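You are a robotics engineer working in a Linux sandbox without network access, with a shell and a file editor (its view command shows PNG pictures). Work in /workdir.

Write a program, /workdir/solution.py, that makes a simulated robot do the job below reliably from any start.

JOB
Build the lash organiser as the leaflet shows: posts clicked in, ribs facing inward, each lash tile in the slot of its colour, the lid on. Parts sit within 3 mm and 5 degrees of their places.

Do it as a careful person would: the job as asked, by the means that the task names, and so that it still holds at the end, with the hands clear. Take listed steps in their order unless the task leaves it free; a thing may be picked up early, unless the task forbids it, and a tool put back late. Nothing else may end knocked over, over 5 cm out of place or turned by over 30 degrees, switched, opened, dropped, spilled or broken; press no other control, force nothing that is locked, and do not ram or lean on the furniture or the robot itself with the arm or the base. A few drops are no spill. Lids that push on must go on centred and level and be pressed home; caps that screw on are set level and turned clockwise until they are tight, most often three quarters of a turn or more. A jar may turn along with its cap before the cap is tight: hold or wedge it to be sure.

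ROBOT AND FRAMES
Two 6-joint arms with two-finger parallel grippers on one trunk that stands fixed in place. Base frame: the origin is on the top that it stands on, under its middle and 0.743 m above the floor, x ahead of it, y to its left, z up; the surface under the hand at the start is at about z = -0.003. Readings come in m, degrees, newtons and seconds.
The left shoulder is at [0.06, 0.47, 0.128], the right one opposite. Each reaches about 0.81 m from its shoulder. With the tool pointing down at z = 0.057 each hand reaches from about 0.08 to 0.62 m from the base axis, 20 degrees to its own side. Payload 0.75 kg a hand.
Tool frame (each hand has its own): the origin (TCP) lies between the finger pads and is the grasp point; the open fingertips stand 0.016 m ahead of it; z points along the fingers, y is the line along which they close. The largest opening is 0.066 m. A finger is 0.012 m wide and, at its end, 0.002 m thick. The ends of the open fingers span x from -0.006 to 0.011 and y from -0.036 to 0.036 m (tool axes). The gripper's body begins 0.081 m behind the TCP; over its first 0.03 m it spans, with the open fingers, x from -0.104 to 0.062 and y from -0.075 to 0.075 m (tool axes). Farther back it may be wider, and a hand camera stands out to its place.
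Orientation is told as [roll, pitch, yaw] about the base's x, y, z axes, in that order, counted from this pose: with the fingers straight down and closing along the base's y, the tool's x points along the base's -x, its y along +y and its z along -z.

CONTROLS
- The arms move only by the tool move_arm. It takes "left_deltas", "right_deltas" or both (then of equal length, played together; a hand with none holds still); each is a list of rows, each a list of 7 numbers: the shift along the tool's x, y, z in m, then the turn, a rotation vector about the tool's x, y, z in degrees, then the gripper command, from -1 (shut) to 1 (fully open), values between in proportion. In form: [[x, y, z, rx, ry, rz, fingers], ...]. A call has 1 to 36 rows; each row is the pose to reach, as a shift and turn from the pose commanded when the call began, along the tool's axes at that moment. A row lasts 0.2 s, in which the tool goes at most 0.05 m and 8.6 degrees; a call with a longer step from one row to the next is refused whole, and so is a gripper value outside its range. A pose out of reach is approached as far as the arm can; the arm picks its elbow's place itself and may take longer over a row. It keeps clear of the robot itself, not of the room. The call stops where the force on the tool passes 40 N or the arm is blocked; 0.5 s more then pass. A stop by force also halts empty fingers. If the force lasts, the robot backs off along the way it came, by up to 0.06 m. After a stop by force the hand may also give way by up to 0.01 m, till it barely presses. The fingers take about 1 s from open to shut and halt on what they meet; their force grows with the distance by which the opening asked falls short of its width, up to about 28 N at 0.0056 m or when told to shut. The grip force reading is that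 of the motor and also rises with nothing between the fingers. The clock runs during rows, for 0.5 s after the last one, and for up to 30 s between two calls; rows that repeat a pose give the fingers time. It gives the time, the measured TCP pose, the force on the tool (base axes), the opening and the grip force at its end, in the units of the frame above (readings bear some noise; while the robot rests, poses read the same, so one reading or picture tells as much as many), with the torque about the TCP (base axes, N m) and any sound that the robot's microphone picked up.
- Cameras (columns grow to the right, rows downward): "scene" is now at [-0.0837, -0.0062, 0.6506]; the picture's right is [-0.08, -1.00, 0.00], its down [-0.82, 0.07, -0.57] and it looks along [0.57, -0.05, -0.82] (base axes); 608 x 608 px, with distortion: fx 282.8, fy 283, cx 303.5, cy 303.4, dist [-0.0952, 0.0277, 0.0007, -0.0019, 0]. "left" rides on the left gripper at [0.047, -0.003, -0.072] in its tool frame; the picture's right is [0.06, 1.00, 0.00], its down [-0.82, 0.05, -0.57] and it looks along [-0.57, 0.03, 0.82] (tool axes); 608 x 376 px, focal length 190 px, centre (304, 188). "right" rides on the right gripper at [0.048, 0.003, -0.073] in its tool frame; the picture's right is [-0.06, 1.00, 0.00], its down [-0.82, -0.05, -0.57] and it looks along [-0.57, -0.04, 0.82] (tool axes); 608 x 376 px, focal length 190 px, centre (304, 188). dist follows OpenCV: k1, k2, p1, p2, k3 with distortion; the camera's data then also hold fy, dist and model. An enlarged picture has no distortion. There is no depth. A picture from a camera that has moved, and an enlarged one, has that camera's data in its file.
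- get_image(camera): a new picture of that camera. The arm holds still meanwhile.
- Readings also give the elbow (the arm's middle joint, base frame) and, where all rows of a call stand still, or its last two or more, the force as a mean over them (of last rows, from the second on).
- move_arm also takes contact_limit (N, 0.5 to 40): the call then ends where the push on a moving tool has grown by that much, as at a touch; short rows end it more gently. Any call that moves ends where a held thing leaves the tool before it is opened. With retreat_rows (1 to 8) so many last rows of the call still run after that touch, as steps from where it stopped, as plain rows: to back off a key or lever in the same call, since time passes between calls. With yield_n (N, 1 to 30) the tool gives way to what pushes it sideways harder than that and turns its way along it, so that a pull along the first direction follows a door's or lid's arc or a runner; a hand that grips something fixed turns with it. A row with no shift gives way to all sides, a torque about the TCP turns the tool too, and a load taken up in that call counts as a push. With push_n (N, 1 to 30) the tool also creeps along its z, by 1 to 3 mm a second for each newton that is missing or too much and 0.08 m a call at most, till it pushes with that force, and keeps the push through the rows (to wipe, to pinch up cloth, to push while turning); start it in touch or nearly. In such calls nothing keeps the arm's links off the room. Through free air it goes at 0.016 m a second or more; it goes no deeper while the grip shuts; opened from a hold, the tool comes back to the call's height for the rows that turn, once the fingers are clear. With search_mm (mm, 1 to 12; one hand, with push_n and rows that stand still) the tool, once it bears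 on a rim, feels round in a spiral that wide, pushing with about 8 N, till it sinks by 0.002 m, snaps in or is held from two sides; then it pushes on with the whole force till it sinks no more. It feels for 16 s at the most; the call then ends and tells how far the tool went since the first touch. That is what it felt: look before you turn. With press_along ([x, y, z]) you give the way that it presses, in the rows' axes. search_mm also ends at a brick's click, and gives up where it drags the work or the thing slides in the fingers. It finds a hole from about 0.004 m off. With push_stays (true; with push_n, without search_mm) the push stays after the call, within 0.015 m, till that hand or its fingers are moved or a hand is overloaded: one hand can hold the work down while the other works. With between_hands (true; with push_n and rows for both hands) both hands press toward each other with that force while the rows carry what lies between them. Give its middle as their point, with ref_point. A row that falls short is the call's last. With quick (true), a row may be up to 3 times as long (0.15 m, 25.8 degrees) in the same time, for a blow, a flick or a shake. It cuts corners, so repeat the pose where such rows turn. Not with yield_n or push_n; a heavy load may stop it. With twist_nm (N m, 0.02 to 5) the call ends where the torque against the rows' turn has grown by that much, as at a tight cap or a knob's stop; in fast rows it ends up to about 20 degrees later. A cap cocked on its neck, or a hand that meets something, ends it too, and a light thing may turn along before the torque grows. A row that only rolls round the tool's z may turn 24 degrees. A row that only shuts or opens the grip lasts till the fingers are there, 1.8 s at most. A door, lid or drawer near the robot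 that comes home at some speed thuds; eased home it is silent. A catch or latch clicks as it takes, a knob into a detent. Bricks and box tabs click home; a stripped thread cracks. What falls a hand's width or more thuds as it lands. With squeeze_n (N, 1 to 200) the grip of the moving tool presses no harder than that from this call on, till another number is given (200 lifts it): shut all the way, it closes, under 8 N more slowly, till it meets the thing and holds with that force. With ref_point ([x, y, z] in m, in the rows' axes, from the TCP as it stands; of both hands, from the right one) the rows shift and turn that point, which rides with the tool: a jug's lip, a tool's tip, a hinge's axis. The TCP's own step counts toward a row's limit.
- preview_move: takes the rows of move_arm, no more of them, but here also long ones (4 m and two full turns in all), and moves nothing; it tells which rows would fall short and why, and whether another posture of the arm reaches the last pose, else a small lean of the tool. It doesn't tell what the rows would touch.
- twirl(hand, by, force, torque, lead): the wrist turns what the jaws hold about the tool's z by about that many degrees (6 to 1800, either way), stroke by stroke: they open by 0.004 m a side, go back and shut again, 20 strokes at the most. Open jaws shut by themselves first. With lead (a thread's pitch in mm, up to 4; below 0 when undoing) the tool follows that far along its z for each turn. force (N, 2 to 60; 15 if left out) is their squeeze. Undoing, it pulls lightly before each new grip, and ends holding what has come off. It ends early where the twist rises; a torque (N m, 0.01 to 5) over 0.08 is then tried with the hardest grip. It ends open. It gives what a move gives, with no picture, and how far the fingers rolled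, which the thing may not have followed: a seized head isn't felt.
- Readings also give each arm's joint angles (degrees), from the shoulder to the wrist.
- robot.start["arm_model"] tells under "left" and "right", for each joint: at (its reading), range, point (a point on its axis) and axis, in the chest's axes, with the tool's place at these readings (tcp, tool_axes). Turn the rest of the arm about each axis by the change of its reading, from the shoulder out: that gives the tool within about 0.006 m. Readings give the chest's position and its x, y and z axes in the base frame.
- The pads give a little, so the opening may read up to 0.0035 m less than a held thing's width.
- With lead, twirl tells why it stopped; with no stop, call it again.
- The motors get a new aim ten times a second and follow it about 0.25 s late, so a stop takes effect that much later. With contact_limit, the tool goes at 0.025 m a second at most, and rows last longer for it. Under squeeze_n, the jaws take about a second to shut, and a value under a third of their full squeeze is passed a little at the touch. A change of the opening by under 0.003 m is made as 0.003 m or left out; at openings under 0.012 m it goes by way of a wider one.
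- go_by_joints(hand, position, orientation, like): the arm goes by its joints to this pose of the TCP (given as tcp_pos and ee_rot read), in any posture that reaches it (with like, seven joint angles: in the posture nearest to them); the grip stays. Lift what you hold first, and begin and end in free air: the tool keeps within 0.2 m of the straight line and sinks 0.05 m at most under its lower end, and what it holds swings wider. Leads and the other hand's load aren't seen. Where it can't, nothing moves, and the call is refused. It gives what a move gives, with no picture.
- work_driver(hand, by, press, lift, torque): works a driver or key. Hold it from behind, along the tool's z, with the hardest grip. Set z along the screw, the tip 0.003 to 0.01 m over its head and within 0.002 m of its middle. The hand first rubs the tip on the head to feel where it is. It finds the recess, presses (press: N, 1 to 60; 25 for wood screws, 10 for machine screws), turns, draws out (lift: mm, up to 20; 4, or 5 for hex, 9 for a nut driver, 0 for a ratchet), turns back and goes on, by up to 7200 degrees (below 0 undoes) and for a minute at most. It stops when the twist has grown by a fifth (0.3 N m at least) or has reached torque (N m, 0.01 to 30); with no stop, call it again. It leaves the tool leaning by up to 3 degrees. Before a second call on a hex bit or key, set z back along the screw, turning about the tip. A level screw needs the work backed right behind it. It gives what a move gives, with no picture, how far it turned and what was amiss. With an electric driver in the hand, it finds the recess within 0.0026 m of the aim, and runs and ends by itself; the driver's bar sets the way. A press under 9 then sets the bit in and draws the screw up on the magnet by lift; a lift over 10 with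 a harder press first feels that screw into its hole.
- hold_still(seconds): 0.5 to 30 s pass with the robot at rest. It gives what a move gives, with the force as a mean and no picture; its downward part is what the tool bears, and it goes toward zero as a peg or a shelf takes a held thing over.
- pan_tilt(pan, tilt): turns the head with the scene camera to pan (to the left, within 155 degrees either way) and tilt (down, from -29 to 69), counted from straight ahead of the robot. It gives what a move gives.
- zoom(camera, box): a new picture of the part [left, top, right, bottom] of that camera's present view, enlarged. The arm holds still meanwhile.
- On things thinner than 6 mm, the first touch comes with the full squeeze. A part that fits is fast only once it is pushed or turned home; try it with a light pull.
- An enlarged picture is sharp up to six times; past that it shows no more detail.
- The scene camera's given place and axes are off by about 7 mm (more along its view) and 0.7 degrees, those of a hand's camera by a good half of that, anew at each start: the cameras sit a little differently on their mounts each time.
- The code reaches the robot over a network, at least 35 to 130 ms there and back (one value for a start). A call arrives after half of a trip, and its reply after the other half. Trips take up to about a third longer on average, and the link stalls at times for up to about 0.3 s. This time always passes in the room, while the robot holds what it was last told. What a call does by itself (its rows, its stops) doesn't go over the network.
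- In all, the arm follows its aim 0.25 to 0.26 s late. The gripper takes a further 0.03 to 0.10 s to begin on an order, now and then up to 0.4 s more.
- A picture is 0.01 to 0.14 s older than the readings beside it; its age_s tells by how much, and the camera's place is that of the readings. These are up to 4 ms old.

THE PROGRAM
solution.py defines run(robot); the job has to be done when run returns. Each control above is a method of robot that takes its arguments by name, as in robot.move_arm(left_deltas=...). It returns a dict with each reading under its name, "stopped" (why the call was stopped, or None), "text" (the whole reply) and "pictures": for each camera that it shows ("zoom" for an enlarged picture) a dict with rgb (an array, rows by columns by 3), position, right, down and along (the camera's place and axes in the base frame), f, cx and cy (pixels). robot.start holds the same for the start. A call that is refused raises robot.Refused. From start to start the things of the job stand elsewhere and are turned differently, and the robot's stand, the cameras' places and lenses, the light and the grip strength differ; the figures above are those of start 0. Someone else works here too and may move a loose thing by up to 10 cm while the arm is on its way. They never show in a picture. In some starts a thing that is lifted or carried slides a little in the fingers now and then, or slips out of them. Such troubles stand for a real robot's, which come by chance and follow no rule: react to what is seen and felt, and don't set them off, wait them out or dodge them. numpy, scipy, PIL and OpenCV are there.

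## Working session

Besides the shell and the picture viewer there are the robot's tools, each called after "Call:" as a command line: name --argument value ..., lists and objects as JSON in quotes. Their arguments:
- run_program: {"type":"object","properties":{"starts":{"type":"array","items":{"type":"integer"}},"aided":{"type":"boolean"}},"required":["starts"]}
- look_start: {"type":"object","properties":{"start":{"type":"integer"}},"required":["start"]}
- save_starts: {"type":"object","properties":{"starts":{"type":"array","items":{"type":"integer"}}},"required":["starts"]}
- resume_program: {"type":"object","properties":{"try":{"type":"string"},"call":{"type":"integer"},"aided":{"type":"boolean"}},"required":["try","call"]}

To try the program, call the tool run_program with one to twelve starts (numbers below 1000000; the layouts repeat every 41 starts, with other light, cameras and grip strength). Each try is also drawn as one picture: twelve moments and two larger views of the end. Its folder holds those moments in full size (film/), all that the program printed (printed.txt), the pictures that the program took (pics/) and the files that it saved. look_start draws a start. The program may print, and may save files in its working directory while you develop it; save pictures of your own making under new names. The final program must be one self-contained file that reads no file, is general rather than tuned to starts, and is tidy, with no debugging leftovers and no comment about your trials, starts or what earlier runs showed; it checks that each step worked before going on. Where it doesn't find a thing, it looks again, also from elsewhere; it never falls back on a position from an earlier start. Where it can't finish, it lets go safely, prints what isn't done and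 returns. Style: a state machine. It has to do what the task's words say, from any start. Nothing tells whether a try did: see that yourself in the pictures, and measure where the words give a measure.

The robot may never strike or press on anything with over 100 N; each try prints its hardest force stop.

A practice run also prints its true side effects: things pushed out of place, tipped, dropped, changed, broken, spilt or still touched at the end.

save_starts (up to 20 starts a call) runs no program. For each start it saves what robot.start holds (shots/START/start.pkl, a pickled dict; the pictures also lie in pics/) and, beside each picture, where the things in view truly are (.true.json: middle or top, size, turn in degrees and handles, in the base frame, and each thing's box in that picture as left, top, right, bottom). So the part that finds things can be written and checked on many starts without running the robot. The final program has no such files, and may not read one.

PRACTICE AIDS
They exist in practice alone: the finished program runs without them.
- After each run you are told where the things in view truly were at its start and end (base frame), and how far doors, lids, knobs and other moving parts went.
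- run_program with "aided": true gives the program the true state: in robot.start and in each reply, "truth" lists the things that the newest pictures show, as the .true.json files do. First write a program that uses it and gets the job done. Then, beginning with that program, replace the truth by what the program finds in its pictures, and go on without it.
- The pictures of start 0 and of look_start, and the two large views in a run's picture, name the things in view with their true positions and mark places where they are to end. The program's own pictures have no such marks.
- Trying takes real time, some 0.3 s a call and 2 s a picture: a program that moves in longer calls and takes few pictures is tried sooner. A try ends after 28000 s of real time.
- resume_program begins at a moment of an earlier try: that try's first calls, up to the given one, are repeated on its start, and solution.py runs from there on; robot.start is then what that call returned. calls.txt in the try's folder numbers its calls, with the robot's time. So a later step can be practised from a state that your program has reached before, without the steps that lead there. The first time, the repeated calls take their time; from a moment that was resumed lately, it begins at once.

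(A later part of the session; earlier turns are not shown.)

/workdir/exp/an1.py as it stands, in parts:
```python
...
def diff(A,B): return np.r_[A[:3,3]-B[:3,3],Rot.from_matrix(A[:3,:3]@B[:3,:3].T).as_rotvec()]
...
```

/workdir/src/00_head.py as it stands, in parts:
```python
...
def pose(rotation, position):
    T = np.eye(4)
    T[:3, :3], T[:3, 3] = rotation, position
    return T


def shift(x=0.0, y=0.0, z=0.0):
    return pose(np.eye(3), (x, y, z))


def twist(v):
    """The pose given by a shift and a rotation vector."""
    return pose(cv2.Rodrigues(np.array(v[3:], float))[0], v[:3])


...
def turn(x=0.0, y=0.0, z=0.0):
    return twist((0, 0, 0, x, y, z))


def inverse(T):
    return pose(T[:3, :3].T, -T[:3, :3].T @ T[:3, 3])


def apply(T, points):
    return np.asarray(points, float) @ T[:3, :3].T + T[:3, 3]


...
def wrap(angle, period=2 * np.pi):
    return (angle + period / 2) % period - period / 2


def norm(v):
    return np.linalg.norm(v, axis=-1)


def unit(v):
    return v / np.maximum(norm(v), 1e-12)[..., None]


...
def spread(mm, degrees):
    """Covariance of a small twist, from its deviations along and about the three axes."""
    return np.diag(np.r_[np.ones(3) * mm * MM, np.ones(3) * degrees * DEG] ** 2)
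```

View /workdir/v/a.jpg

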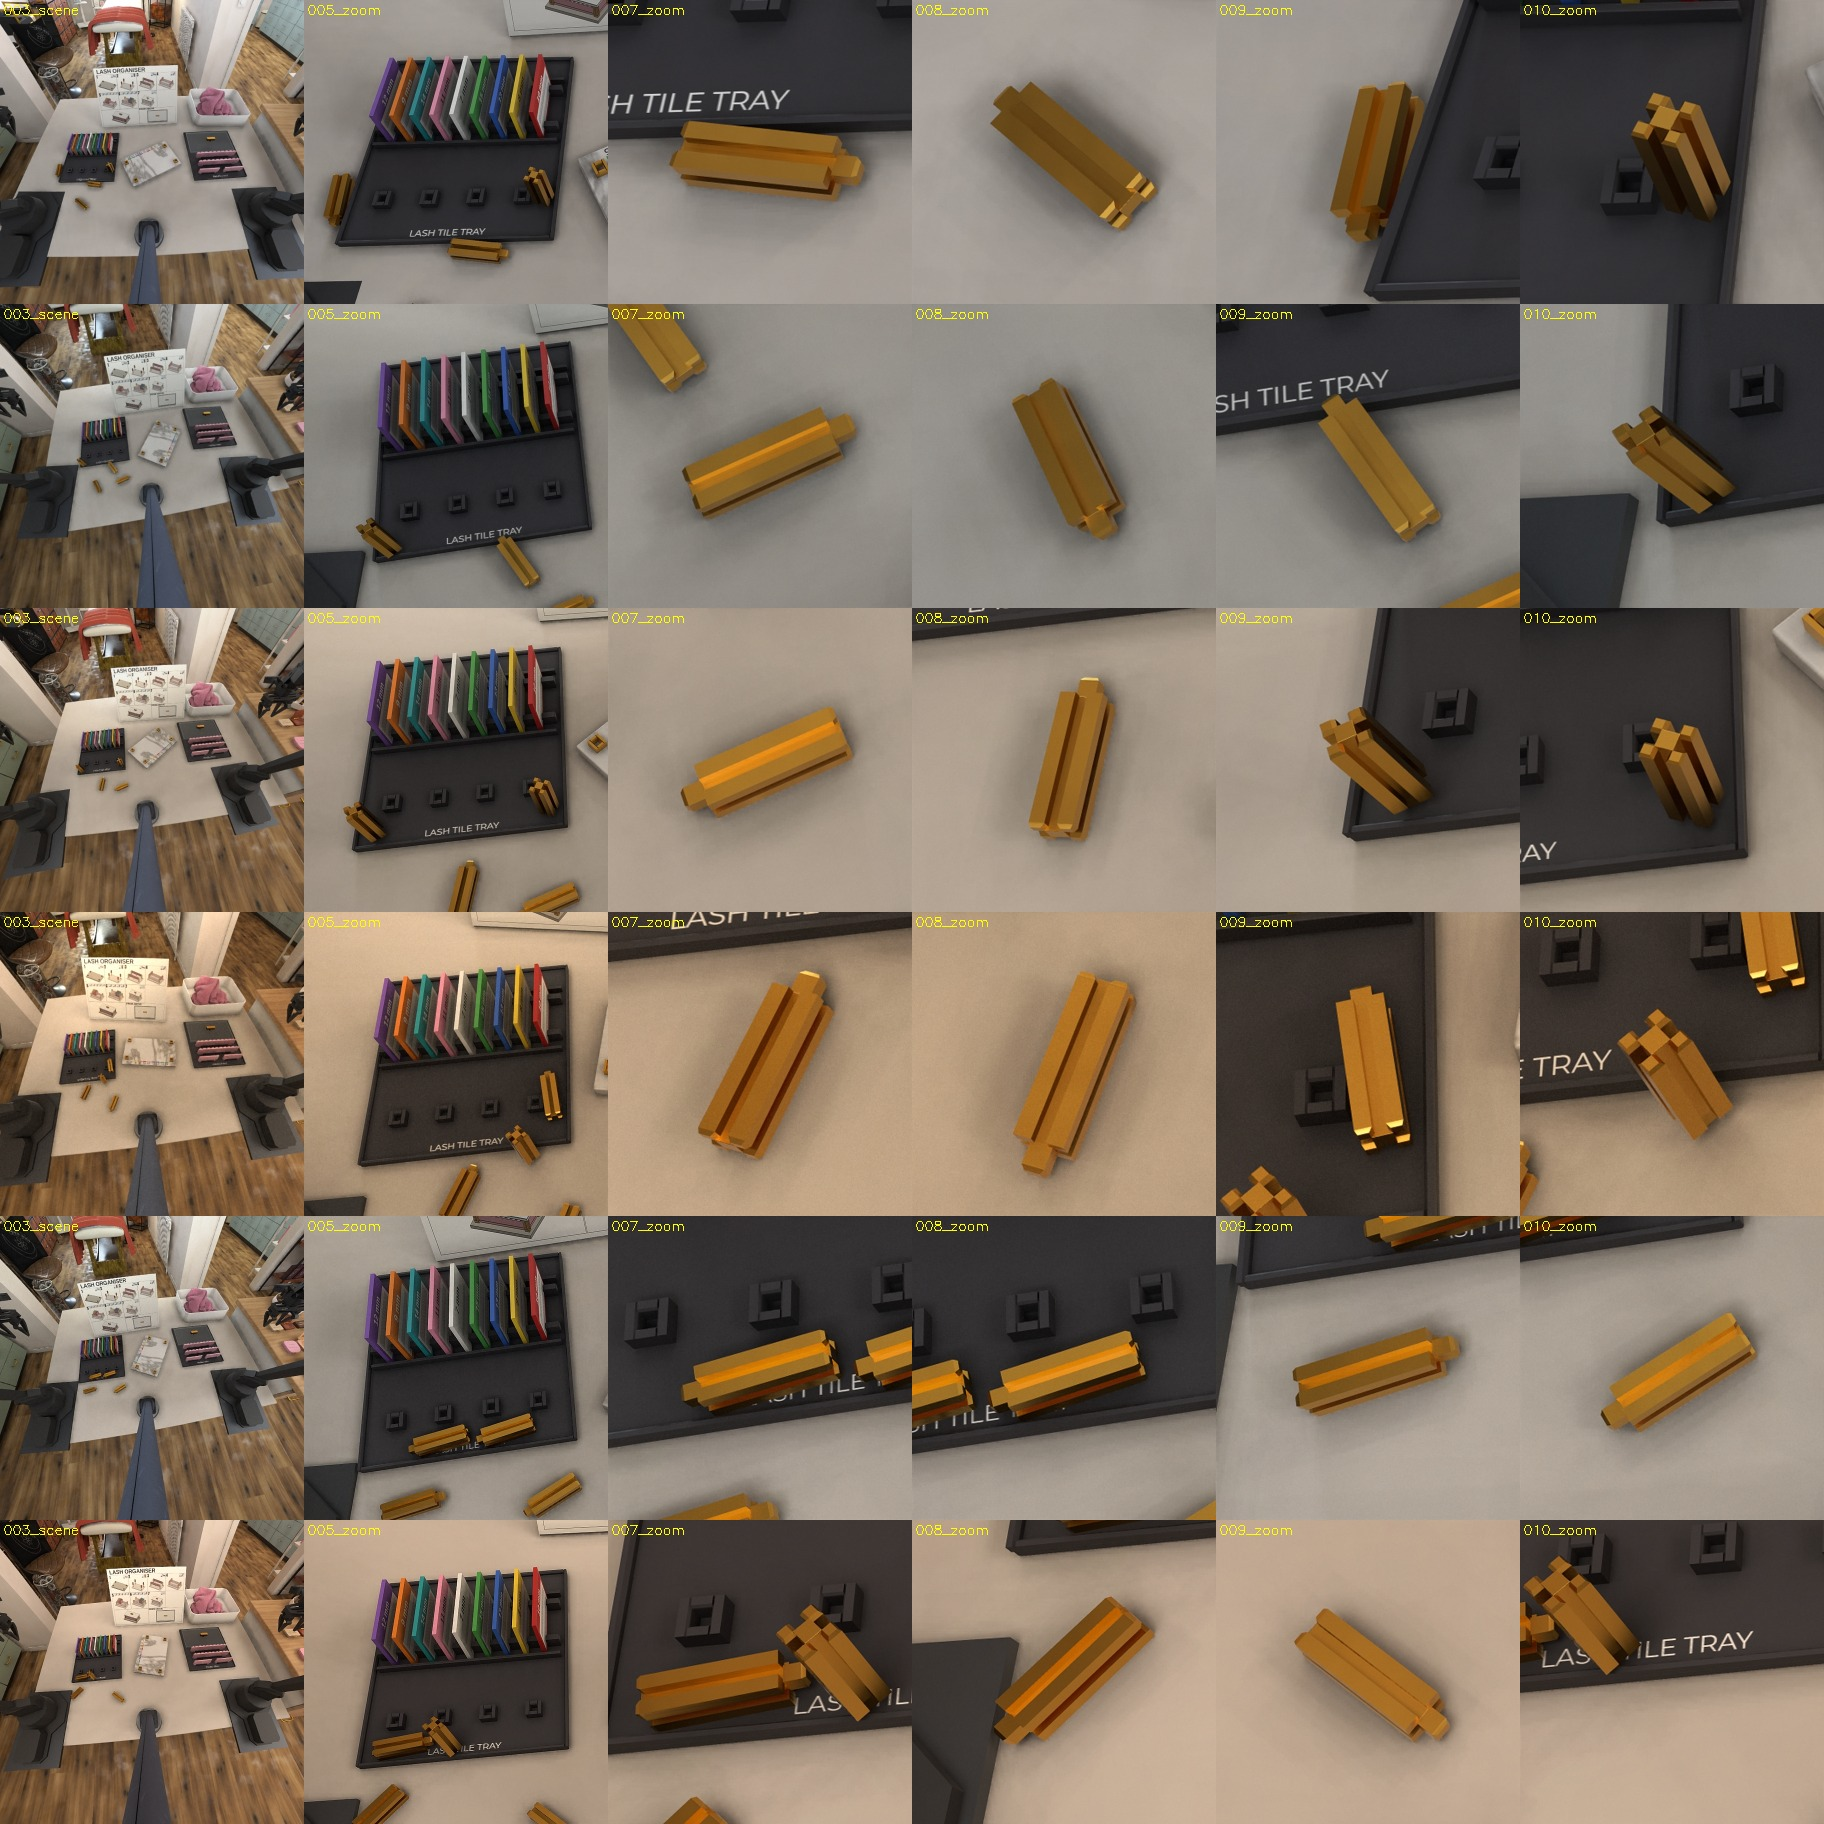

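```bash
cd /workdir; cat > src/10_shapes.py <<'E'
# ---------------------------------------------------------------- solid models (mm)

COLOURS = ["white", "yellow", "orange", "red", "pink", "purple", "blue", "teal", "green"]

# What each material looks like against the table's grey:
# hue and its half width (degrees), least and most saturation, least and most brightness.
LOOKS = {
    "nothing": (0, 180, -1, 2, -1, 9), "robot": (0, 180, -1, 2, -1, 9),
    "finger": (0, 180, -1, 0.4, -1, 0.6), "tray": (0, 180, -1, 0.4, -1, 0.62),
    "marble": (0, 180, -1, 0.2, 0.5, 9), "glass": (0, 180, -1, 2, -1, 9),
    "gold": (38, 20, 0.42, 2, -1, 9), "panel": (335, 25, 0.1, 0.6, 0.2, 9),
    "white": (0, 180, -1, 0.2, 0.45, 9), "yellow": (52, 12, 0.4, 2, 0.15, 9),
    "orange": (24, 11, 0.4, 2, 0.15, 9), "red": (356, 14, 0.5, 2, 0.12, 9),
    "pink": (330, 20, 0.15, 0.6, 0.2, 9), "purple": (268, 22, 0.3, 2, 0.12, 9),
    "blue": (221, 17, 0.35, 2, 0.12, 9), "teal": (187, 18, 0.35, 2, 0.12, 9),
    "green": (122, 30, 0.3, 2, 0.12, 9),
}
MATERIALS = list(LOOKS)
NOTHING, ROBOT, FINGER = 0, 1, 2


def box(material, x, y, z):
    return material, list(itertools.product(x, y, z))


def tapered(material, *levels):
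    """A convex solid through rectangles (x range, y range, z)."""
    return material, [p for x, y, z in levels for p in itertools.product(x, y, [z])]


def span(half, middle=0.0):
    return middle - half, middle + half


def moved(solids, x=0.0, y=0.0, z=0.0, yaw=0.0):
    return [(material, apply(shift(x, y, z) @ turn(z=yaw), corners)) for material, corners in solids]


def fourfold(solid):
    return [moved([solid], yaw=k * np.pi / 2)[0] for k in range(4)]


class Shape:
    """A union of convex solids, with points strung along their edges."""

    FACES = 14

    def __init__(self, solids, step=0.7):
        self.material = np.array([MATERIALS.index(material) for material, _ in solids])
        self.corners = [np.array(corners, float) * MM for _, corners in solids]
        self.bounds = np.array([list(itertools.product(*zip(c.min(0), c.max(0)))) for c in self.corners])
        self.planes = np.tile([0.0, 0.0, 0.0, -1.0], (len(solids), self.FACES, 1))
        ends, count = [], 0
        for planes, corners in zip(self.planes, self.corners):
            faces = np.unique(np.round(ConvexHull(corners).equations, 7), axis=0)[:self.FACES]
            planes[:len(faces)] = faces
            on = np.abs(corners @ faces[:, :3].T + faces[:, 3]) < 1e-6
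            ends += [(count + i, count + j) for i, j in itertools.combinations(range(len(corners)), 2)
                     if (on[i] & on[j]).sum() >= 2]
            count += len(corners)
        self.ends = np.array(ends)
        a, b = np.vstack(self.corners)[self.ends.T]
        pieces = np.maximum((norm(b - a) / (step * MM)).astype(int), 1)
        self.edge = np.repeat(np.arange(len(pieces)), pieces)
        self.share = np.concatenate([(np.arange(n) + 0.5) / n for n in pieces])
        self.points = a[self.edge] + self.share[:, None] * (b - a)[self.edge]
        self.steps = ((b - a) / pieces[:, None])[self.edge]

    def distance(self, points):
        """Rough distance of each point from the shape, negative inside."""
        faces = self.planes.reshape(-1, 4)
        heights = (points @ faces[:, :3].T + faces[:, 3]).reshape(len(points), *self.planes.shape[:2])
        return heights.max(2).min(1)


class Frame:
    """A pose that hangs on a parent; with a shape it is a body."""

    def __init__(self, T, parent=None, shape=None, name=""):
        self.T, self.parent, self.shape, self.name = T, parent, shape, name

    @property
    def world(self):
        return self.T if self.parent is None else self.parent.world @ self.T

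    def rides_on(self, other):
        return self is other or (self.parent is not None and self.parent.rides_on(other))

    def hang_on(self, parent):
        self.T = self.world if parent is None else inverse(parent.world) @ self.world
        self.parent = parent


E
cat > src/20_vision.py <<'E'
# ---------------------------------------------------------------- seeing

def likeness(colour, material):
    """How well colours (relative to the table's) match the materials, from 0 to 1."""
    hsv = cv2.cvtColor(np.float32(colour).reshape(1, -1, 3), cv2.COLOR_RGB2HSV).reshape(np.shape(colour))
    hue, width, s_low, s_high, v_low, v_high = np.moveaxis(np.float32(list(LOOKS.values()))[material], -1, 0)
    h, s, v = np.moveaxis(hsv, -1, 0)
    misses = [(np.abs(wrap(h - hue, 360)) - width) / 10, (s_low - s) / (0.3 * np.abs(s_low) + 0.02),
              (s - s_high) / 0.12, (v_low - v) / 0.12, (v - v_high) / 0.15]
    return np.clip(1 - np.max(misses, axis=0), 0, 1)


class View:
    """An undistorted picture and the frame of the camera that took it."""

    def __init__(self, picture, camera, grey):
        self.colour = picture["rgb"].astype(np.float32) / np.float32(grey)
        self.f, self.centre = picture["f"], np.array([picture["cx"], picture["cy"]]) - 0.5
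        self.size = np.array(self.colour.shape[1::-1])
        self.camera = camera

    def pixels(self, local):
        return self.f * local[..., :2] / np.maximum(local[..., 2:], 1e-4) + self.centre

    def project(self, points):
        return self.pixels(apply(inverse(self.camera.world), points))

    def rays(self, pixels):
        return np.c_[(np.reshape(pixels, (-1, 2)) - self.centre) / self.f, np.ones(np.size(pixels) // 2)]

    def on_level(self, pixels, z):
        """Where the pixels' rays meet the level z."""
        T = self.camera.world
        rays = self.rays(pixels) @ T[:3, :3].T
        return T[:3, 3] + rays * ((z - T[2, 3]) / np.minimum(rays[:, 2], -1e-3))[:, None]

    def inside(self, pixels, margin=0):
        return np.all((pixels >= margin) & (pixels <= self.size - 1 - margin), axis=-1)

    def sample(self, pixels, image=None):
        """Values of the picture at a grid of pixels."""
        return cv2.remap(self.colour if image is None else image, np.float32(pixels), None,
                         cv2.INTER_LINEAR, borderMode=cv2.BORDER_REPLICATE)

    def mask(self, material):
        return likeness(cv2.GaussianBlur(self.colour, (0, 0), 0.7), MATERIALS.index(material))

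    def cast(self, pixels, bodies):
        """For each pixel the depth, body, material and face normal that the models predict."""
        rays = self.rays(pixels)
        depth, normal = np.full(len(rays), 9.0), np.zeros((len(rays), 3))
        owner, material = np.full(len(rays), -1), np.zeros(len(rays), int)
        to_camera = inverse(self.camera.world)
        for number, body in enumerate(bodies):
            T, shape = to_camera @ body.world, body.shape
            bounds = apply(T, shape.bounds)
            outline = self.pixels(bounds)
            low, high = outline.min(1), outline.max(1)
            solids = np.flatnonzero((bounds[..., 2].max(1) > 0) & np.all((high > 0) & (low < self.size), axis=1)
                                    & (shape.material != MATERIALS.index("glass")))
            u, v = pixels[:, :1], pixels[:, 1:]
            ray, solid = np.nonzero((u >= low[solids, 0]) & (u <= high[solids, 0])
                                    & (v >= low[solids, 1]) & (v <= high[solids, 1]))
            if not len(ray):
                continue
            solid = solids[solid]
            normals = shape.planes[..., :3] @ T[:3, :3].T
            heights = normals @ T[:3, 3] - shape.planes[..., 3]
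            slope = np.einsum("nkj,nj->nk", normals[solid], rays[ray]) + 1e-12
            reach = heights[solid] / slope
            entries = np.where(slope < 0, reach, -np.inf)
            face, entry = entries.argmax(1), entries.max(1)
            hits = np.flatnonzero((entry > 0.005) & (entry < np.where(slope > 0, reach, np.inf).min(1))
                                  & (entry < depth[ray]))
            hits = hits[np.argsort(-entry[hits])]
            depth[ray[hits]], owner[ray[hits]] = entry[hits], number
            material[ray[hits]] = shape.material[solid[hits]]
            normal[ray[hits]] = normals[solid[hits], face[hits]]
        return depth, owner, material, normal


class Edges:
    """Points on the visible model edges in one view, and the picture's edges beside them."""

    def __init__(self, view, bodies, tracked, spacing):
        self.view, self.bodies = view, bodies
        to_camera = inverse(view.camera.world)
        found = []
        for number, body in enumerate(bodies):
            if body not in tracked:
                continue
            T = to_camera @ body.world
            local = apply(T, body.shape.points)
            index = np.flatnonzero((local[:, 2] > 0.02) & view.inside(view.pixels(local), 5))
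            local = local[index]
            along = view.pixels(local + body.shape.steps[index] @ T[:3, :3].T) - view.pixels(local)
            kept = np.flatnonzero(np.diff(np.cumsum(np.r_[0, norm(along)]) // spacing))
            found.append(np.c_[local[kept], unit(along[kept]), np.full(len(kept), number), index[kept]])
        found = np.vstack(found)
        pixels, across = view.pixels(found[:, :3]), found[:, 4:2:-1] * [1, -1]
        offsets = np.array([-2.5, -0.1, 0.1, 2.5])
        probes = (pixels + offsets[:, None, None] * across).reshape(-1, 2)
        depth, owner, material, normal = (a.reshape(4, len(found), *a.shape[1:]) for a in view.cast(probes, bodies))
        gap = (depth[1:3] - found[:, 2]) / (found[:, 2] / view.f + 0.05 * MM)
        own = (np.abs(gap) < 1.5) & (owner[1:3] == found[:, 5])
        alike = np.sum(normal[:-1] * normal[1:], axis=2)
        outline = material[1] != material[2]
        crease = ((alike[1] < 0.5) | (np.abs(depth[1] - depth[2]) > 8 * MM)) & (alike[0] > 0.98) & (alike[2] > 0.98)
        hidden = (material == ROBOT).any(0) | ((material[1:3] == FINGER) & ~own).any(0)
        kept = (own.any(0) & (gap.min(0) > -1.5) & (outline | crease) & ~hidden
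                & (material[0] == material[1]) & (material[2] == material[3]))
        flip = ~own[0] | (own[1] & (material[2] > material[1]))
        self.local, self.pixels = found[kept, :3], pixels[kept]
        self.across = np.where(flip[:, None], -across, across)[kept]
        self.owner, self.index = found[kept, 5].astype(int), found[kept, 6].astype(int)
        self.inner = np.where(flip, material[2], material[1])[kept]
        self.outer = np.where(flip, material[1], material[2])[kept]

    def slopes(self, frame):
        """How far each point moves across its edge (pixels) for a small twist of the frame."""
        camera, T = self.view.camera.world, frame.world
        push = np.c_[self.across, -np.sum(self.across * self.local[:, :2], 1) / self.local[:, 2]]
        push = (push * self.view.f / self.local[:, 2:]) @ camera[:3, :3].T @ T[:3, :3]
        sign = np.array([body.rides_on(frame) for body in self.bodies], float) - self.view.camera.rides_on(frame)
        return sign[self.owner, None] * np.c_[push, np.cross(apply(inverse(T) @ camera, self.local), push)]

    def search(self, reach):
        """For each point and each offset across its edge: the nearest picture edge and its worth."""
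        if not len(self.pixels):
            return np.zeros((2, 0, 2 * reach + 1))
        offsets = np.arange(-reach - 4, reach + 5)
        grid = self.pixels[:, None] + offsets[:, None] * self.across[:, None]
        along = self.across[:, None, ::-1] * [1, -1]
        profile = np.mean([self.view.sample(grid + k * along) for k in (-3, -1.5, 0, 1.5, 3)], axis=0)
        profile = ndimage.gaussian_filter1d(profile, 0.7, axis=1)
        change = (profile[:, 4:-2] - profile[:, 2:-4])
        light = change.mean(2)
        strength = np.sqrt(light ** 2 + 2 * np.sum((change - light[..., None]) ** 2, axis=2))
        before, here, after = strength[:, :-2], strength[:, 1:-1], strength[:, 2:]
        inner, outer = (profile[:, 1:-7] + profile[:, 2:-6]) / 2, (profile[:, 6:-2] + profile[:, 7:-1]) / 2
        is_inner, stays_inner = likeness(inner, self.inner[:, None]), likeness(outer, self.inner[:, None])
        is_outer = likeness(outer, self.outer[:, None]) * (self.outer != NOTHING)[:, None]
        fits = np.where((self.inner == self.outer)[:, None], 0.5 * stays_inner,
                        np.maximum(1 - stays_inner, 0.5 * is_outer))
        contrast = here / (0.025 + 0.04 * profile[:, 4:-4].mean(2))
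        worth = contrast ** 2 / (1 + contrast ** 2) * (0.1 + 0.9 * is_inner) * (0.1 + 0.9 * fits)
        peak = (here > before) & (here >= after) & self.view.inside(grid[:, 4:-4], 2)
        peak &= (worth > 0.12) & (here > 0.35 * ndimage.maximum_filter1d(here, 9, axis=1))
        place = offsets[4:-4] + 0.5 * (after - before) / np.maximum(2 * here - before - after, 1e-6)
        column = np.arange(2 * reach + 1)
        left = np.maximum.accumulate(np.where(peak, column, -999), axis=1)
        right = np.minimum.accumulate(np.where(peak, column, 999)[:, ::-1], axis=1)[:, ::-1]
        nearest = np.clip(np.where(column - left <= right - column, left, right), 0, 2 * reach)
        return np.array([np.take_along_axis(a * peak, nearest, axis=1) for a in (place, worth)])


class Fit:
    """Moves the free frames, within their covariances, till the models' edges meet the pictures'."""

    NOISE = 1.5

    def __init__(self, views, bodies, tracked, free, starts=40):
        self.frames = list(free)
        self.priors = [frame.T for frame in self.frames]
        self.roots = []
        for covariance in free.values():
            values, vectors = np.linalg.eigh(covariance)
            self.roots.append((vectors * np.sqrt(np.abs(values)))[:, values > 1e-14])
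        self.cuts = np.cumsum([root.shape[1] for root in self.roots])
        state = np.zeros(self.cuts[-1])
        for stage in range(4):
            self.edges = [Edges(view, bodies, tracked, 5 if stage else 9) for view in views]
            J = np.vstack([np.hstack([edges.slopes(frame) @ root for frame, root in zip(self.frames, self.roots)])
                           for edges in self.edges])
            doubt = np.percentile(norm(J), 80) if len(J) and not stage else 0.0
            reach = int(min(8 + 3 * doubt, 110))
            places, worths = np.concatenate([edges.search(reach) for edges in self.edges], axis=1)
            guesses = np.zeros((1, len(state)))
            if doubt > 1.2:
                guesses = np.random.default_rng(0).normal(size=(starts, len(state)))
                guesses *= np.linspace(0, 1.5, starts)[:, None] ** 0.5
            widths = np.geomspace(max(0.8 * doubt, 3), 1.3, 14) if not stage else np.geomspace(3 / stage, 0.9, 6)
            step = self.settle(J, places, worths, state, guesses, widths)
            state = state + step
            for frame, prior, root, part in zip(self.frames, self.priors, self.roots, np.split(state, self.cuts)):
                frame.T = prior @ twist(root @ part)
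            if stage and np.abs(J @ step).max(initial=0) < 1.5:
                break
        self.slopes, self.surprise = J, norm(state)

    def settle(self, J, places, worths, state, guesses, widths):
        """Runs robust least squares from every guess and returns the step that ends best."""
        reach, rows = places.shape[1] // 2, np.arange(len(J))
        outer = (J[:, :, None] * J[:, None]).reshape(len(J), len(state) ** 2)
        for width in widths:
            offset = guesses @ J.T
            column = np.clip(np.rint(offset).astype(int) + reach, 0, 2 * reach)
            miss, worth = places[rows, column] - offset, worths[rows, column]
            agreement = worth * np.exp(-0.5 * (miss / width) ** 2)
            weight = agreement / (self.NOISE * max(width, 1)) ** 2
            hessian = (weight @ outer).reshape(-1, len(state), len(state)) + np.eye(len(state))
            guesses = guesses + np.linalg.solve(hessian, ((weight * miss) @ J - state - guesses)[..., None])[..., 0]
        scores = agreement.sum(1) - np.sum((state + guesses) ** 2, axis=1)
        best = scores.argmax()
        self.score, self.miss, self.agreement = scores[best], miss[best], agreement[best]
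        self.posterior = np.linalg.inv(hessian[best])
        return guesses[best]

    def covariance(self, frame):
        k = self.frames.index(frame)
        part = slice(self.cuts[k] - self.roots[k].shape[1], self.cuts[k])
        return self.roots[k] @ self.posterior[part, part] @ self.roots[k].T

    def support(self, bodies=None, view=None):
        """The share of the bodies' visible edges that the pictures bear out."""
        weight = np.concatenate([np.array([bodies is None or body in bodies for body in edges.bodies])[edges.owner]
                                 * np.where(edges.inner == edges.outer, 0.3, 1) * (view in (None, edges.view))
                                 for edges in self.edges])
        return weight @ ((self.agreement > 0.05) & (np.abs(self.miss) < 1.5)) / (weight.sum() + 4)

    def undo(self):
        for frame, prior in zip(self.frames, self.priors):
            frame.T = prior


E
cat > exp/dev.py <<'E'
import glob,json,pickle,sys,time,os
for _f in sorted(glob.glob('/workdir/src/*.py')): exec(compile(open(_f).read(),_f,'exec'))
np.set_printoptions(precision=2,suppress=True,linewidth=200)
def loadpic(f):
    p=json.load(open(f[:-4]+'.json')); p={k:(np.array(v) if isinstance(v,list) else v) for k,v in p.items()}
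    p['rgb']=cv2.imread(f)[...,::-1].copy(); return p
def campose(p):
    u,_,vt=np.linalg.svd(np.c_[p['right'],p['down'],p['along']]); return pose(u@vt,p['position'])
def greyof(rgb):
    a=rgb.reshape(-1,3)[::7].astype(float); mx,mn=a.max(1),a.min(1)
    k=(mx-mn<0.35*mx)&(mx>95)&(mx<250)
    return np.median(a[k],0) if k.sum()>50 else np.array([170.,160,150])
def draw(fit,k=0,sc=1):
    e=fit.edges[k]; im=np.clip(e.view.colour*170,0,255).astype(np.uint8)[...,::-1].copy()
    im=cv2.resize(im,None,fx=sc,fy=sc,interpolation=cv2.INTER_CUBIC)
    o=sum(len(x.pixels) for x in fit.edges[:k]); ok=(fit.agreement[o:]>0.05)&(abs(fit.miss[o:])<1.5)
    for i,(b,j) in enumerate(zip(e.owner,e.index)):
        B=e.bodies[b]; p=(e.view.project(apply(B.world,B.shape.points[j]))+0.5)*sc-0.5
        cv2.circle(im,tuple(np.rint(np.clip(p,-999,9999)*8).astype(int)),7,(0,255,0) if ok[i] else (255,0,255),-1,cv2.LINE_AA,3)
    return im
def sheet(ims,cols,name='a'):
    W=max(i.shape[1] for i in ims); rows=[]
    for r in range(0,len(ims),cols):
        row=np.zeros((max(i.shape[0] for i in ims[r:r+cols]),W*cols,3),np.uint8)
        for k,i in enumerate(ims[r:r+cols]): row[:i.shape[0],k*W:k*W+i.shape[1]]=i
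        rows.append(row)
    cv2.imwrite(f'/workdir/v/{name}.jpg',np.vstack(rows),[1,90])
def runlog(d):
    """list of (call,args,reply,picture or None,last reading)"""
    log=pickle.load(open(d+'/log.pkl','rb')); fs=[f for f in sorted(glob.glob(d+'/pics/*.png')) if '/000_' not in f]; out=[]; last=None
    for n,k,r in log:
        if 'time' in r: last=r
        out.append((n,k,r,fs.pop(0) if r['pictures'] else None,last))
    return out
def dimstep(fits,build,D,names,sig=1.5):
    """Gauss-Newton step on dimensions D[names]; build(D) -> {body name: solids}"""
    V=lambda D:{k:np.vstack([np.array(c,float) for _,c in s])*MM for k,s in build(D).items()}
    V0=V(D); dV=[]
    for n in names:
        V1=V({**D,n:D[n]+0.01}); dV.append({k:(V1[k]-V0[k])/0.01 for k in V0})
    H=np.eye(len(names))/sig**2; g=np.zeros(len(names))
    for fit in fits:
        K=[]
        for e in fit.edges:
            k=np.zeros((len(e.owner),len(names)))
            for b in set(e.owner):
                B=e.bodies[b]; m=e.owner==b
                if B.name not in V0: continue
                push=np.c_[e.across,-np.sum(e.across*e.local[:,:2],1)/e.local[:,2]]*e.view.f/e.local[:,2:]
                push=(push@e.view.camera.world[:3,:3].T@B.world[:3,:3])[m]
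                en=B.shape.ends[B.shape.edge[e.index[m]]]; t=B.shape.share[e.index[m]][:,None]
                for j,d in enumerate(dV): k[m,j]=np.sum(push*(d[B.name][en[:,0]]*(1-t)+d[B.name][en[:,1]]*t),1)
            K.append(k)
        K=np.vstack(K); w=fit.agreement/1.5**2; J=fit.slopes
        A=(K.T*w)@J; H+=(K.T*w)@K-A@fit.posterior@A.T; g+=(K.T*w)@fit.miss
    C=np.linalg.inv(H); s=C@g
    for n,x in zip(names,s): D[n]=round(D[n]+x,3)
    print(' '.join(f'{n}={D[n]:.2f}({np.sqrt(C[i,i]):.2f})' for i,n in enumerate(names)))
E
cat > exp/dims1.py <<'E'
exec(open('/workdir/exp/dev.py').read())
D=dict(sx=102,sy=49.5,so=9,sh=10,si=4.5,sc=6,fx=122,y0=-83,y1=67,lp=19,lw=8,l0=-67,l1=-61,fh=16)
def socket(D,m): return fourfold(tapered(m,((D['si'],D['so']),span(D['so']),0),((D['si'],D['so']),span(D['so']),D['sh']-2.5),((D['sc'],D['so']),span(D['so']),D['sh'])))
def build(D):
    s=[box('marble',span(D['fx']),(D['y0'],D['y1']),(-D['fh'],0))]
    for a in (-1,1):
        for b in (-1,1): s+=moved(socket(D,'gold'),a*D['sx'],b*D['sy'])
    s+=[box(c,span(D['lw'],(k-4)*D['lp']),(D['l0'],D['l1']),(-1,0.1)) for k,c in enumerate(COLOURS) if k]
    return {'foot':s}
if __name__=='__main__':
  items=[]
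  for s in (0,1,3,6,8,12,15,18):
    L=runlog(f'runs/008_start{s}'); t=[x for x in json.load(open(f'shots/{s}/pics/000_scene.true.json'))['things'] if 'foot' in x['name']][0]
    p=loadpic([x[3] for x in L if x[0]=='zoom'][0]); v=View(p,Frame(campose(p)),greyof(p['rgb']))
    items.append((v,Frame(shift(*t['centre'][:2],t['foot_top_z'][0]+0.016)@turn(z=t['yaw']*DEG)@shift(0,0.008),name='foot')))
  for it in range(4):
    sh=Shape(build(D)['foot']); fits=[]
    for v,b in items:
        b.shape=sh; t0=time.time()
        f=Fit([v],[b],[b],{b:spread(np.array([12,12,8]),1) if it==0 else spread(np.array([3,3,5]),0.7)},100); fits.append(f)
        if it in (0,3): print(round(f.support(),2),round(f.surprise,1),len(f.miss),round(time.time()-t0,2))
    dimstep(fits,build,D,[k for k in D if k not in ('fx',)])
  sheet([draw(f) for f in fits[:6]],3)
E
python3 exp/dims1.py
```

```text
0.37 1.5 663 0.05
0.35 1.0 844 0.06
0.42 1.5 669 0.06
0.35 1.5 724 0.06
0.4 2.0 830 0.08
0.32 1.2 744 0.05
0.36 0.8 816 0.05
0.38 0.9 683 0.05
sx=101.98(0.08) sy=49.95(0.10) so=8.53(0.04) sh=9.95(0.15) si=4.48(0.10) sc=5.46(0.27) y0=-83.60(0.39) y1=67.68(0.56) lp=19.55(0.23) lw=8.24(0.19) l0=-66.99(0.15) l1=-61.16(0.12) fh=15.63(1.42)
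sx=102.07(0.07) sy=50.14(0.07) so=8.49(0.02) sh=10.09(0.11) si=4.54(0.11) sc=5.44(0.07) y0=-84.43(0.25) y1=68.36(0.34) lp=19.91(0.09) lw=8.32(0.11) l0=-67.05(0.13) l1=-61.33(0.09) fh=15.31(1.41)
sx=102.08(0.07) sy=50.25(0.07) so=8.48(0.02) sh=10.10(0.11) si=4.55(0.11) sc=5.44(0.07) y0=-84.84(0.20) y1=68.66(0.27) lp=20.00(0.03) lw=8.31(0.07) l0=-66.68(0.13) l1=-61.47(0.09) fh=14.54(1.23)
0.6 0.6 592 0.03
0.53 0.2 838 0.04
0.67 0.6 694 0.04
0.54 0.6 745 0.04
0.58 0.5 843 0.04
0.51 0.4 756 0.04
0.56 0.6 776 0.04
0.54 0.7 692 0.04
sx=102.06(0.07) sy=50.11(0.07) so=8.47(0.02) sh=10.03(0.11) si=4.51(0.11) sc=5.44(0.07) y0=-84.68(0.19) y1=68.48(0.28) lp=20.01(0.03) lw=8.30(0.07) l0=-65.91(0.10) l1=-61.27(0.09) fh=13.31(0.91)
```

View /workdir/v/a.jpg

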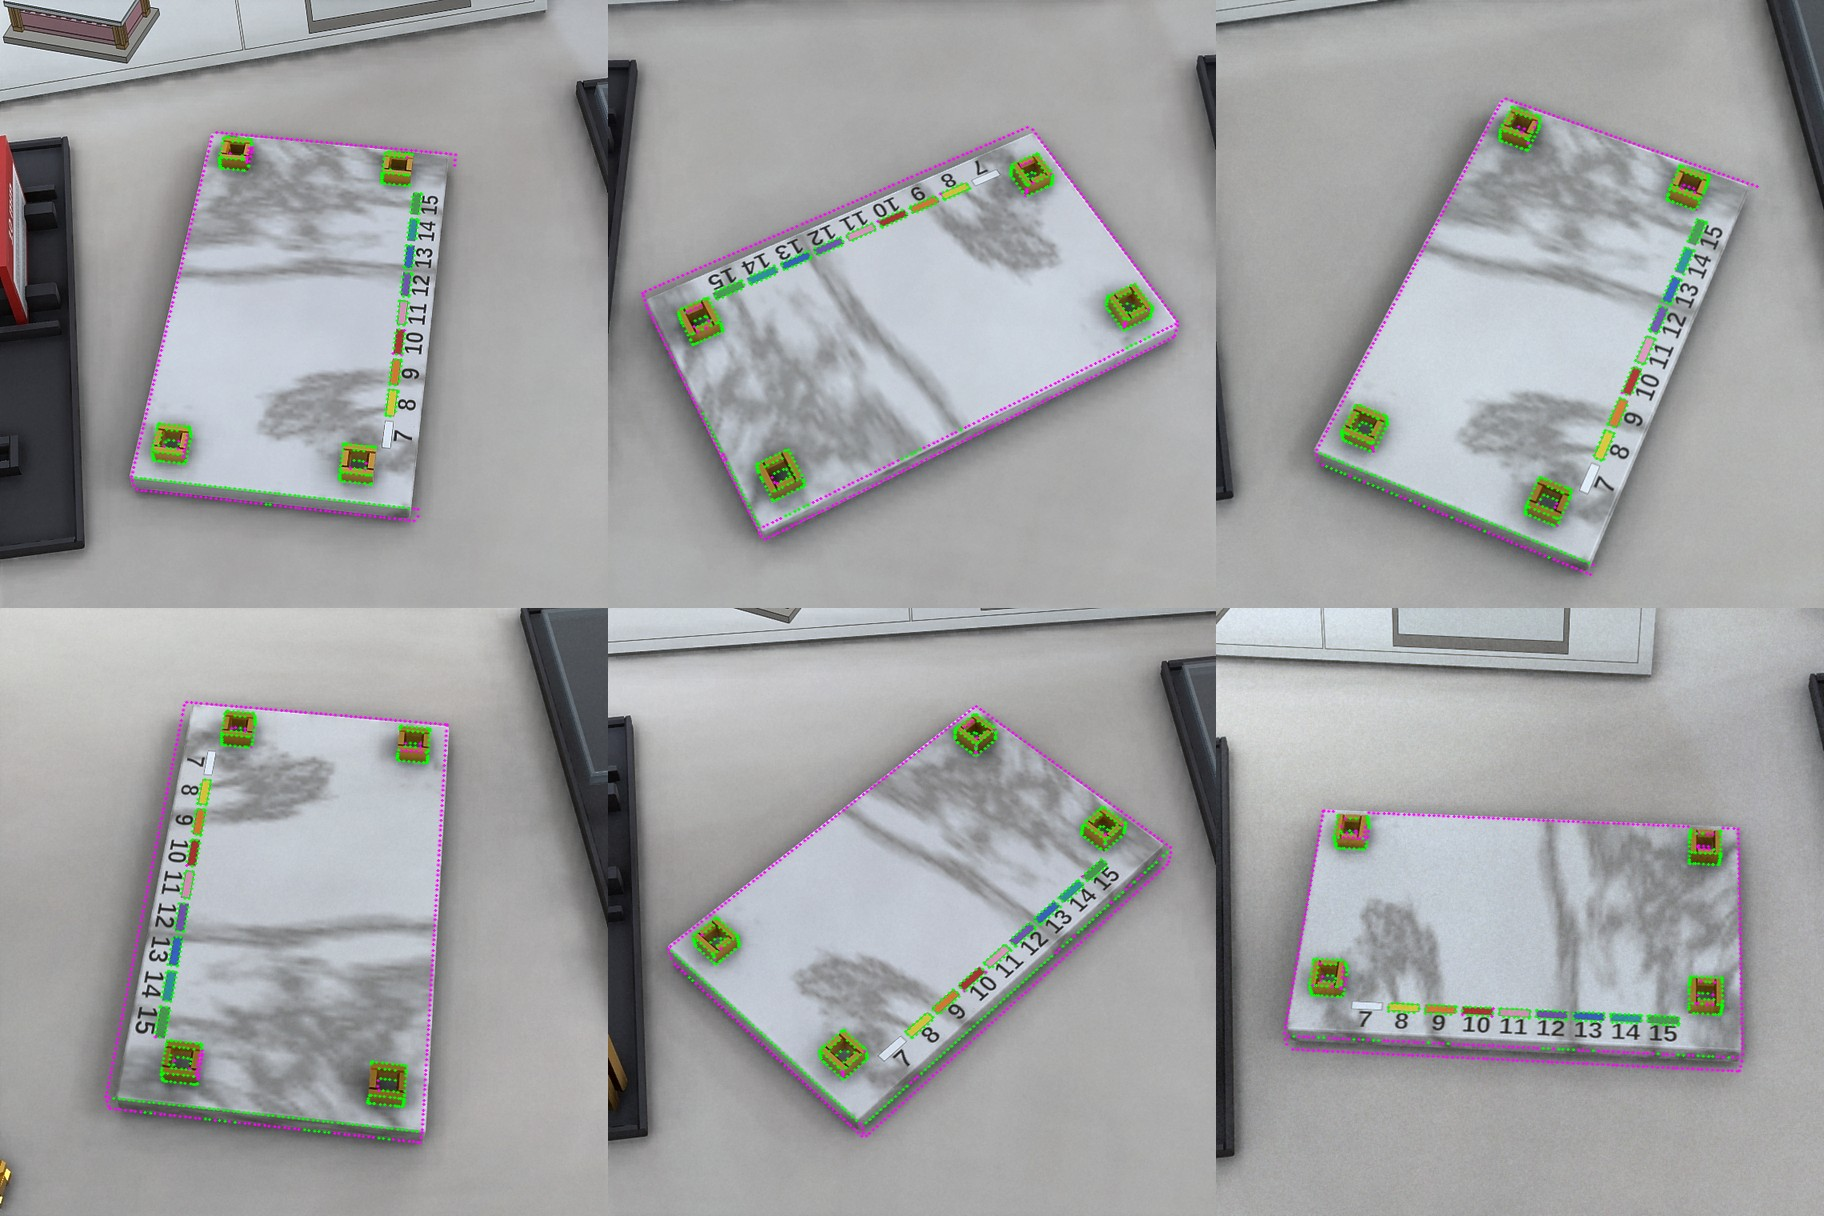

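```bash
cd /workdir; python3 - <<'E'
s=open('src/10_shapes.py').read()
s=s.replace("""        for planes, corners in zip(self.planes, self.corners):""","""        for planes, corners, (material, _) in zip(self.planes, self.corners, solids):""")
s=s.replace("if (on[i] & on[j]).sum() >= 2]","if (on[i] & on[j]).sum() >= 2 and material not in (\"marble\", \"robot\")]")
s=s.replace("self.ends = np.array(ends)","self.ends = np.array(ends, int).reshape(-1, 2)")
s=s.replace("self.share = np.concatenate([(np.arange(n) + 0.5) / n for n in pieces])","self.share = np.concatenate([[]] + [(np.arange(n) + 0.5) / n for n in pieces])")
open('src/10_shapes.py','w').write(s)
E
cat > exp/dims2.py <<'E'
exec(open('/workdir/exp/dev.py').read())
D=dict(tl=47,tt=2.5,th=64, pl=97.5,pt=2,ph=42,nl=92,nh=10.5,sw=3.1,sc=4.3,sd=3,rh=7,re=90,rb=0.01,el=45.5,en=40,
  g=2.6,o=9,H=58,c=3,a=3.8,b=7.8,k=4.5,hk=55,p=4.2,pz=9,pc=3.2,pd=2, kx=18,ky=6,k0=24,k1=36)
def build(D):
    d=type('d',(),D)
    side=[box('panel',span(d.pl),span(d.pt),(d.nh,d.ph)),box('panel',span(d.nl),span(d.pt),(0,d.nh+1))]
    for k in range(-5,5):
        lo=(k*20+d.sw,k*20+d.sc) if k>-5 else (-d.re,-d.re+d.sc-d.sw); hi=(k*20+20-d.sw,k*20+20-d.sc) if k<4 else (d.re,d.re-d.sc+d.sw)
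        side.append(tapered('panel',((lo[0],hi[0]),(0,d.rh),d.rb),((lo[0],hi[0]),(0,d.rh),d.ph-d.sd),((lo[1],hi[1]),(0,d.rh),d.ph)))
    post=fourfold(tapered('gold',((d.g,d.o),(d.g,d.o),0),((d.g,d.o),(d.g,d.o),d.H-d.c),((d.a,d.b),(d.a,d.b),d.H)))+[box('gold',span(d.k),span(d.k),(0,d.hk)),tapered('gold',(span(d.pc),span(d.pc),-d.pz),(span(d.p),span(d.p),d.pd-d.pz),(span(d.p),span(d.p),1))]
    return {'side':side,'end':[box('panel',span(d.el),span(d.pt),(d.nh,d.ph)),box('panel',span(d.en),span(d.pt),(0,d.nh+1))],'post':post,
       'lid':[box('gold',span(d.kx),span(d.ky),(d.k0,d.k1))],
       **{c:[box(c,span(d.tl),span(d.tt),(0,d.th))] for c in COLOURS}}
def view(f):
    p=loadpic(f); return View(p,Frame(campose(p)),greyof(p['rgb']))
def truth(s): return json.load(open(f'shots/{s}/pics/000_scene.true.json'))['things']
jobs=[]
def things(s,key):
    out=[]
    for t in truth(s):
        if key in t['name']:
            n={'ribbed':'side'}.get(t['name'].split()[0],t['name'].split()[0]); T=shift(*t['centre'][:2],t['foot_top_z'][0])@turn(z=t['yaw']*DEG)
            out.append(Frame(T@shift(0,-0.0025*(n=='side')),name=n))
    return out
for s in (0,1,3,6,8,12,15,18):
    Z=[x[3] for x in runlog(f'runs/008_start{s}') if x[0]=='zoom']
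    jobs.append(([view(Z[1])],things(s,'tile'),spread(8,0.7)))
    jobs.append(([view(Z[2])],things(s,'panel'),spread(8,0.7)))
P='runs/006_start0/pics/'
for a,b in (('002_right','003_zoom'),('005_right','006_zoom'),('009_right','010_zoom'),('012_right','013_zoom')):
    v,w=view(P+a+'.png'),view(P+b+'.png'); w=View(loadpic(P+b+'.png'),v.camera,greyof(loadpic(P+a+'.png')['rgb'])); jobs.append(([v,w],things(0,'panel'),spread(5,2)))
for a,b in (('028_left','029_zoom'),('031_left','032_zoom')):
    v,w=view(P+a+'.png'),view(P+b+'.png'); w.camera=v.camera; jobs.append(([v,w],[Frame(shift(.127,.304,.006)@turn(z=44*DEG)@turn(y=-np.pi/2)@shift(z=-.0245),name='post')],spread(6,2)))
jobs.append(([view('runs/002_start0/pics/013_zoom.png')],[Frame(jobs[-1][1][0].T,name='post')],spread(8,0.7)))
for it in range(5):
    sh={k:Shape(v) for k,v in build(D).items()}; fits=[]
    for vs,bs,cov in jobs:
        for b in bs: b.shape=sh[b.name]
        if it==0: Fit(vs[:1],bs,bs,{vs[0].camera:cov},300)
        fits.append(Fit(vs,bs,bs,{vs[0].camera:spread(1,0.5),**{b:spread(0.4,0.4) for b in bs}},10))
    dimstep(fits,build,D,[k for k in D if k not in ('tl','ph','o','kx','ky','k0','k1')],0.5)
print([round(f.support(),2) for f in fits])
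sheet([draw(fits[0])[:376],draw(fits[1])[200:576],draw(fits[-1])[130:506]]+[draw(f,1) for f in fits[-7:-1]],3)
pickle.dump([([v.camera.T for v in vs],[b.T for b in bs]) for vs,bs,_ in jobs],open('exp/dims2.pkl','wb'))
E
python3 exp/dims2.py | tail -n 3
```

```text
tt=2.60(0.02) th=62.68(0.22) pl=97.30(0.07) pt=2.07(0.02) nl=91.84(0.11) nh=11.13(0.14) sw=3.05(0.05) sc=4.49(0.06) sd=2.62(0.33) rh=5.74(0.04) re=90.88(0.20) rb=-0.87(0.42) el=45.43(0.08) en=39.80(0.13) g=2.57(0.04) H=58.23(0.12) c=2.98(0.30) a=3.89(0.11) b=8.32(0.11) k=4.54(0.50) hk=54.92(0.50) p=3.92(0.06) pz=9.05(0.17) pc=2.79(0.26) pd=1.72(0.30)
tt=2.60(0.02) th=62.62(0.22) pl=97.28(0.07) pt=2.08(0.02) nl=91.84(0.11) nh=11.13(0.14) sw=3.04(0.05) sc=4.51(0.06) sd=2.50(0.30) rh=5.69(0.04) re=91.13(0.17) rb=-1.01(0.41) el=45.43(0.08) en=39.78(0.13) g=2.57(0.04) H=58.25(0.12) c=2.84(0.31) a=3.91(0.11) b=8.32(0.10) k=4.55(0.50) hk=54.91(0.49) p=3.90(0.06) pz=9.07(0.16) pc=2.72(0.25) pd=1.67(0.27)
[np.float64(0.73), np.float64(0.64), np.float64(0.78), np.float64(0.69), np.float64(0.68), np.float64(0.68), np.float64(0.78), np.float64(0.67), np.float64(0.74), np.float64(0.69), np.float64(0.75), np.float64(0.5), np.float64(0.75), np.float64(0.7), np.float64(0.77), np.float64(0.67), np.float64(0.43), np.float64(0.45), np.float64(0.4), np.float64(0.38), np.float64(0.94), np.float64(0.9), np.float64(0.68)]
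```

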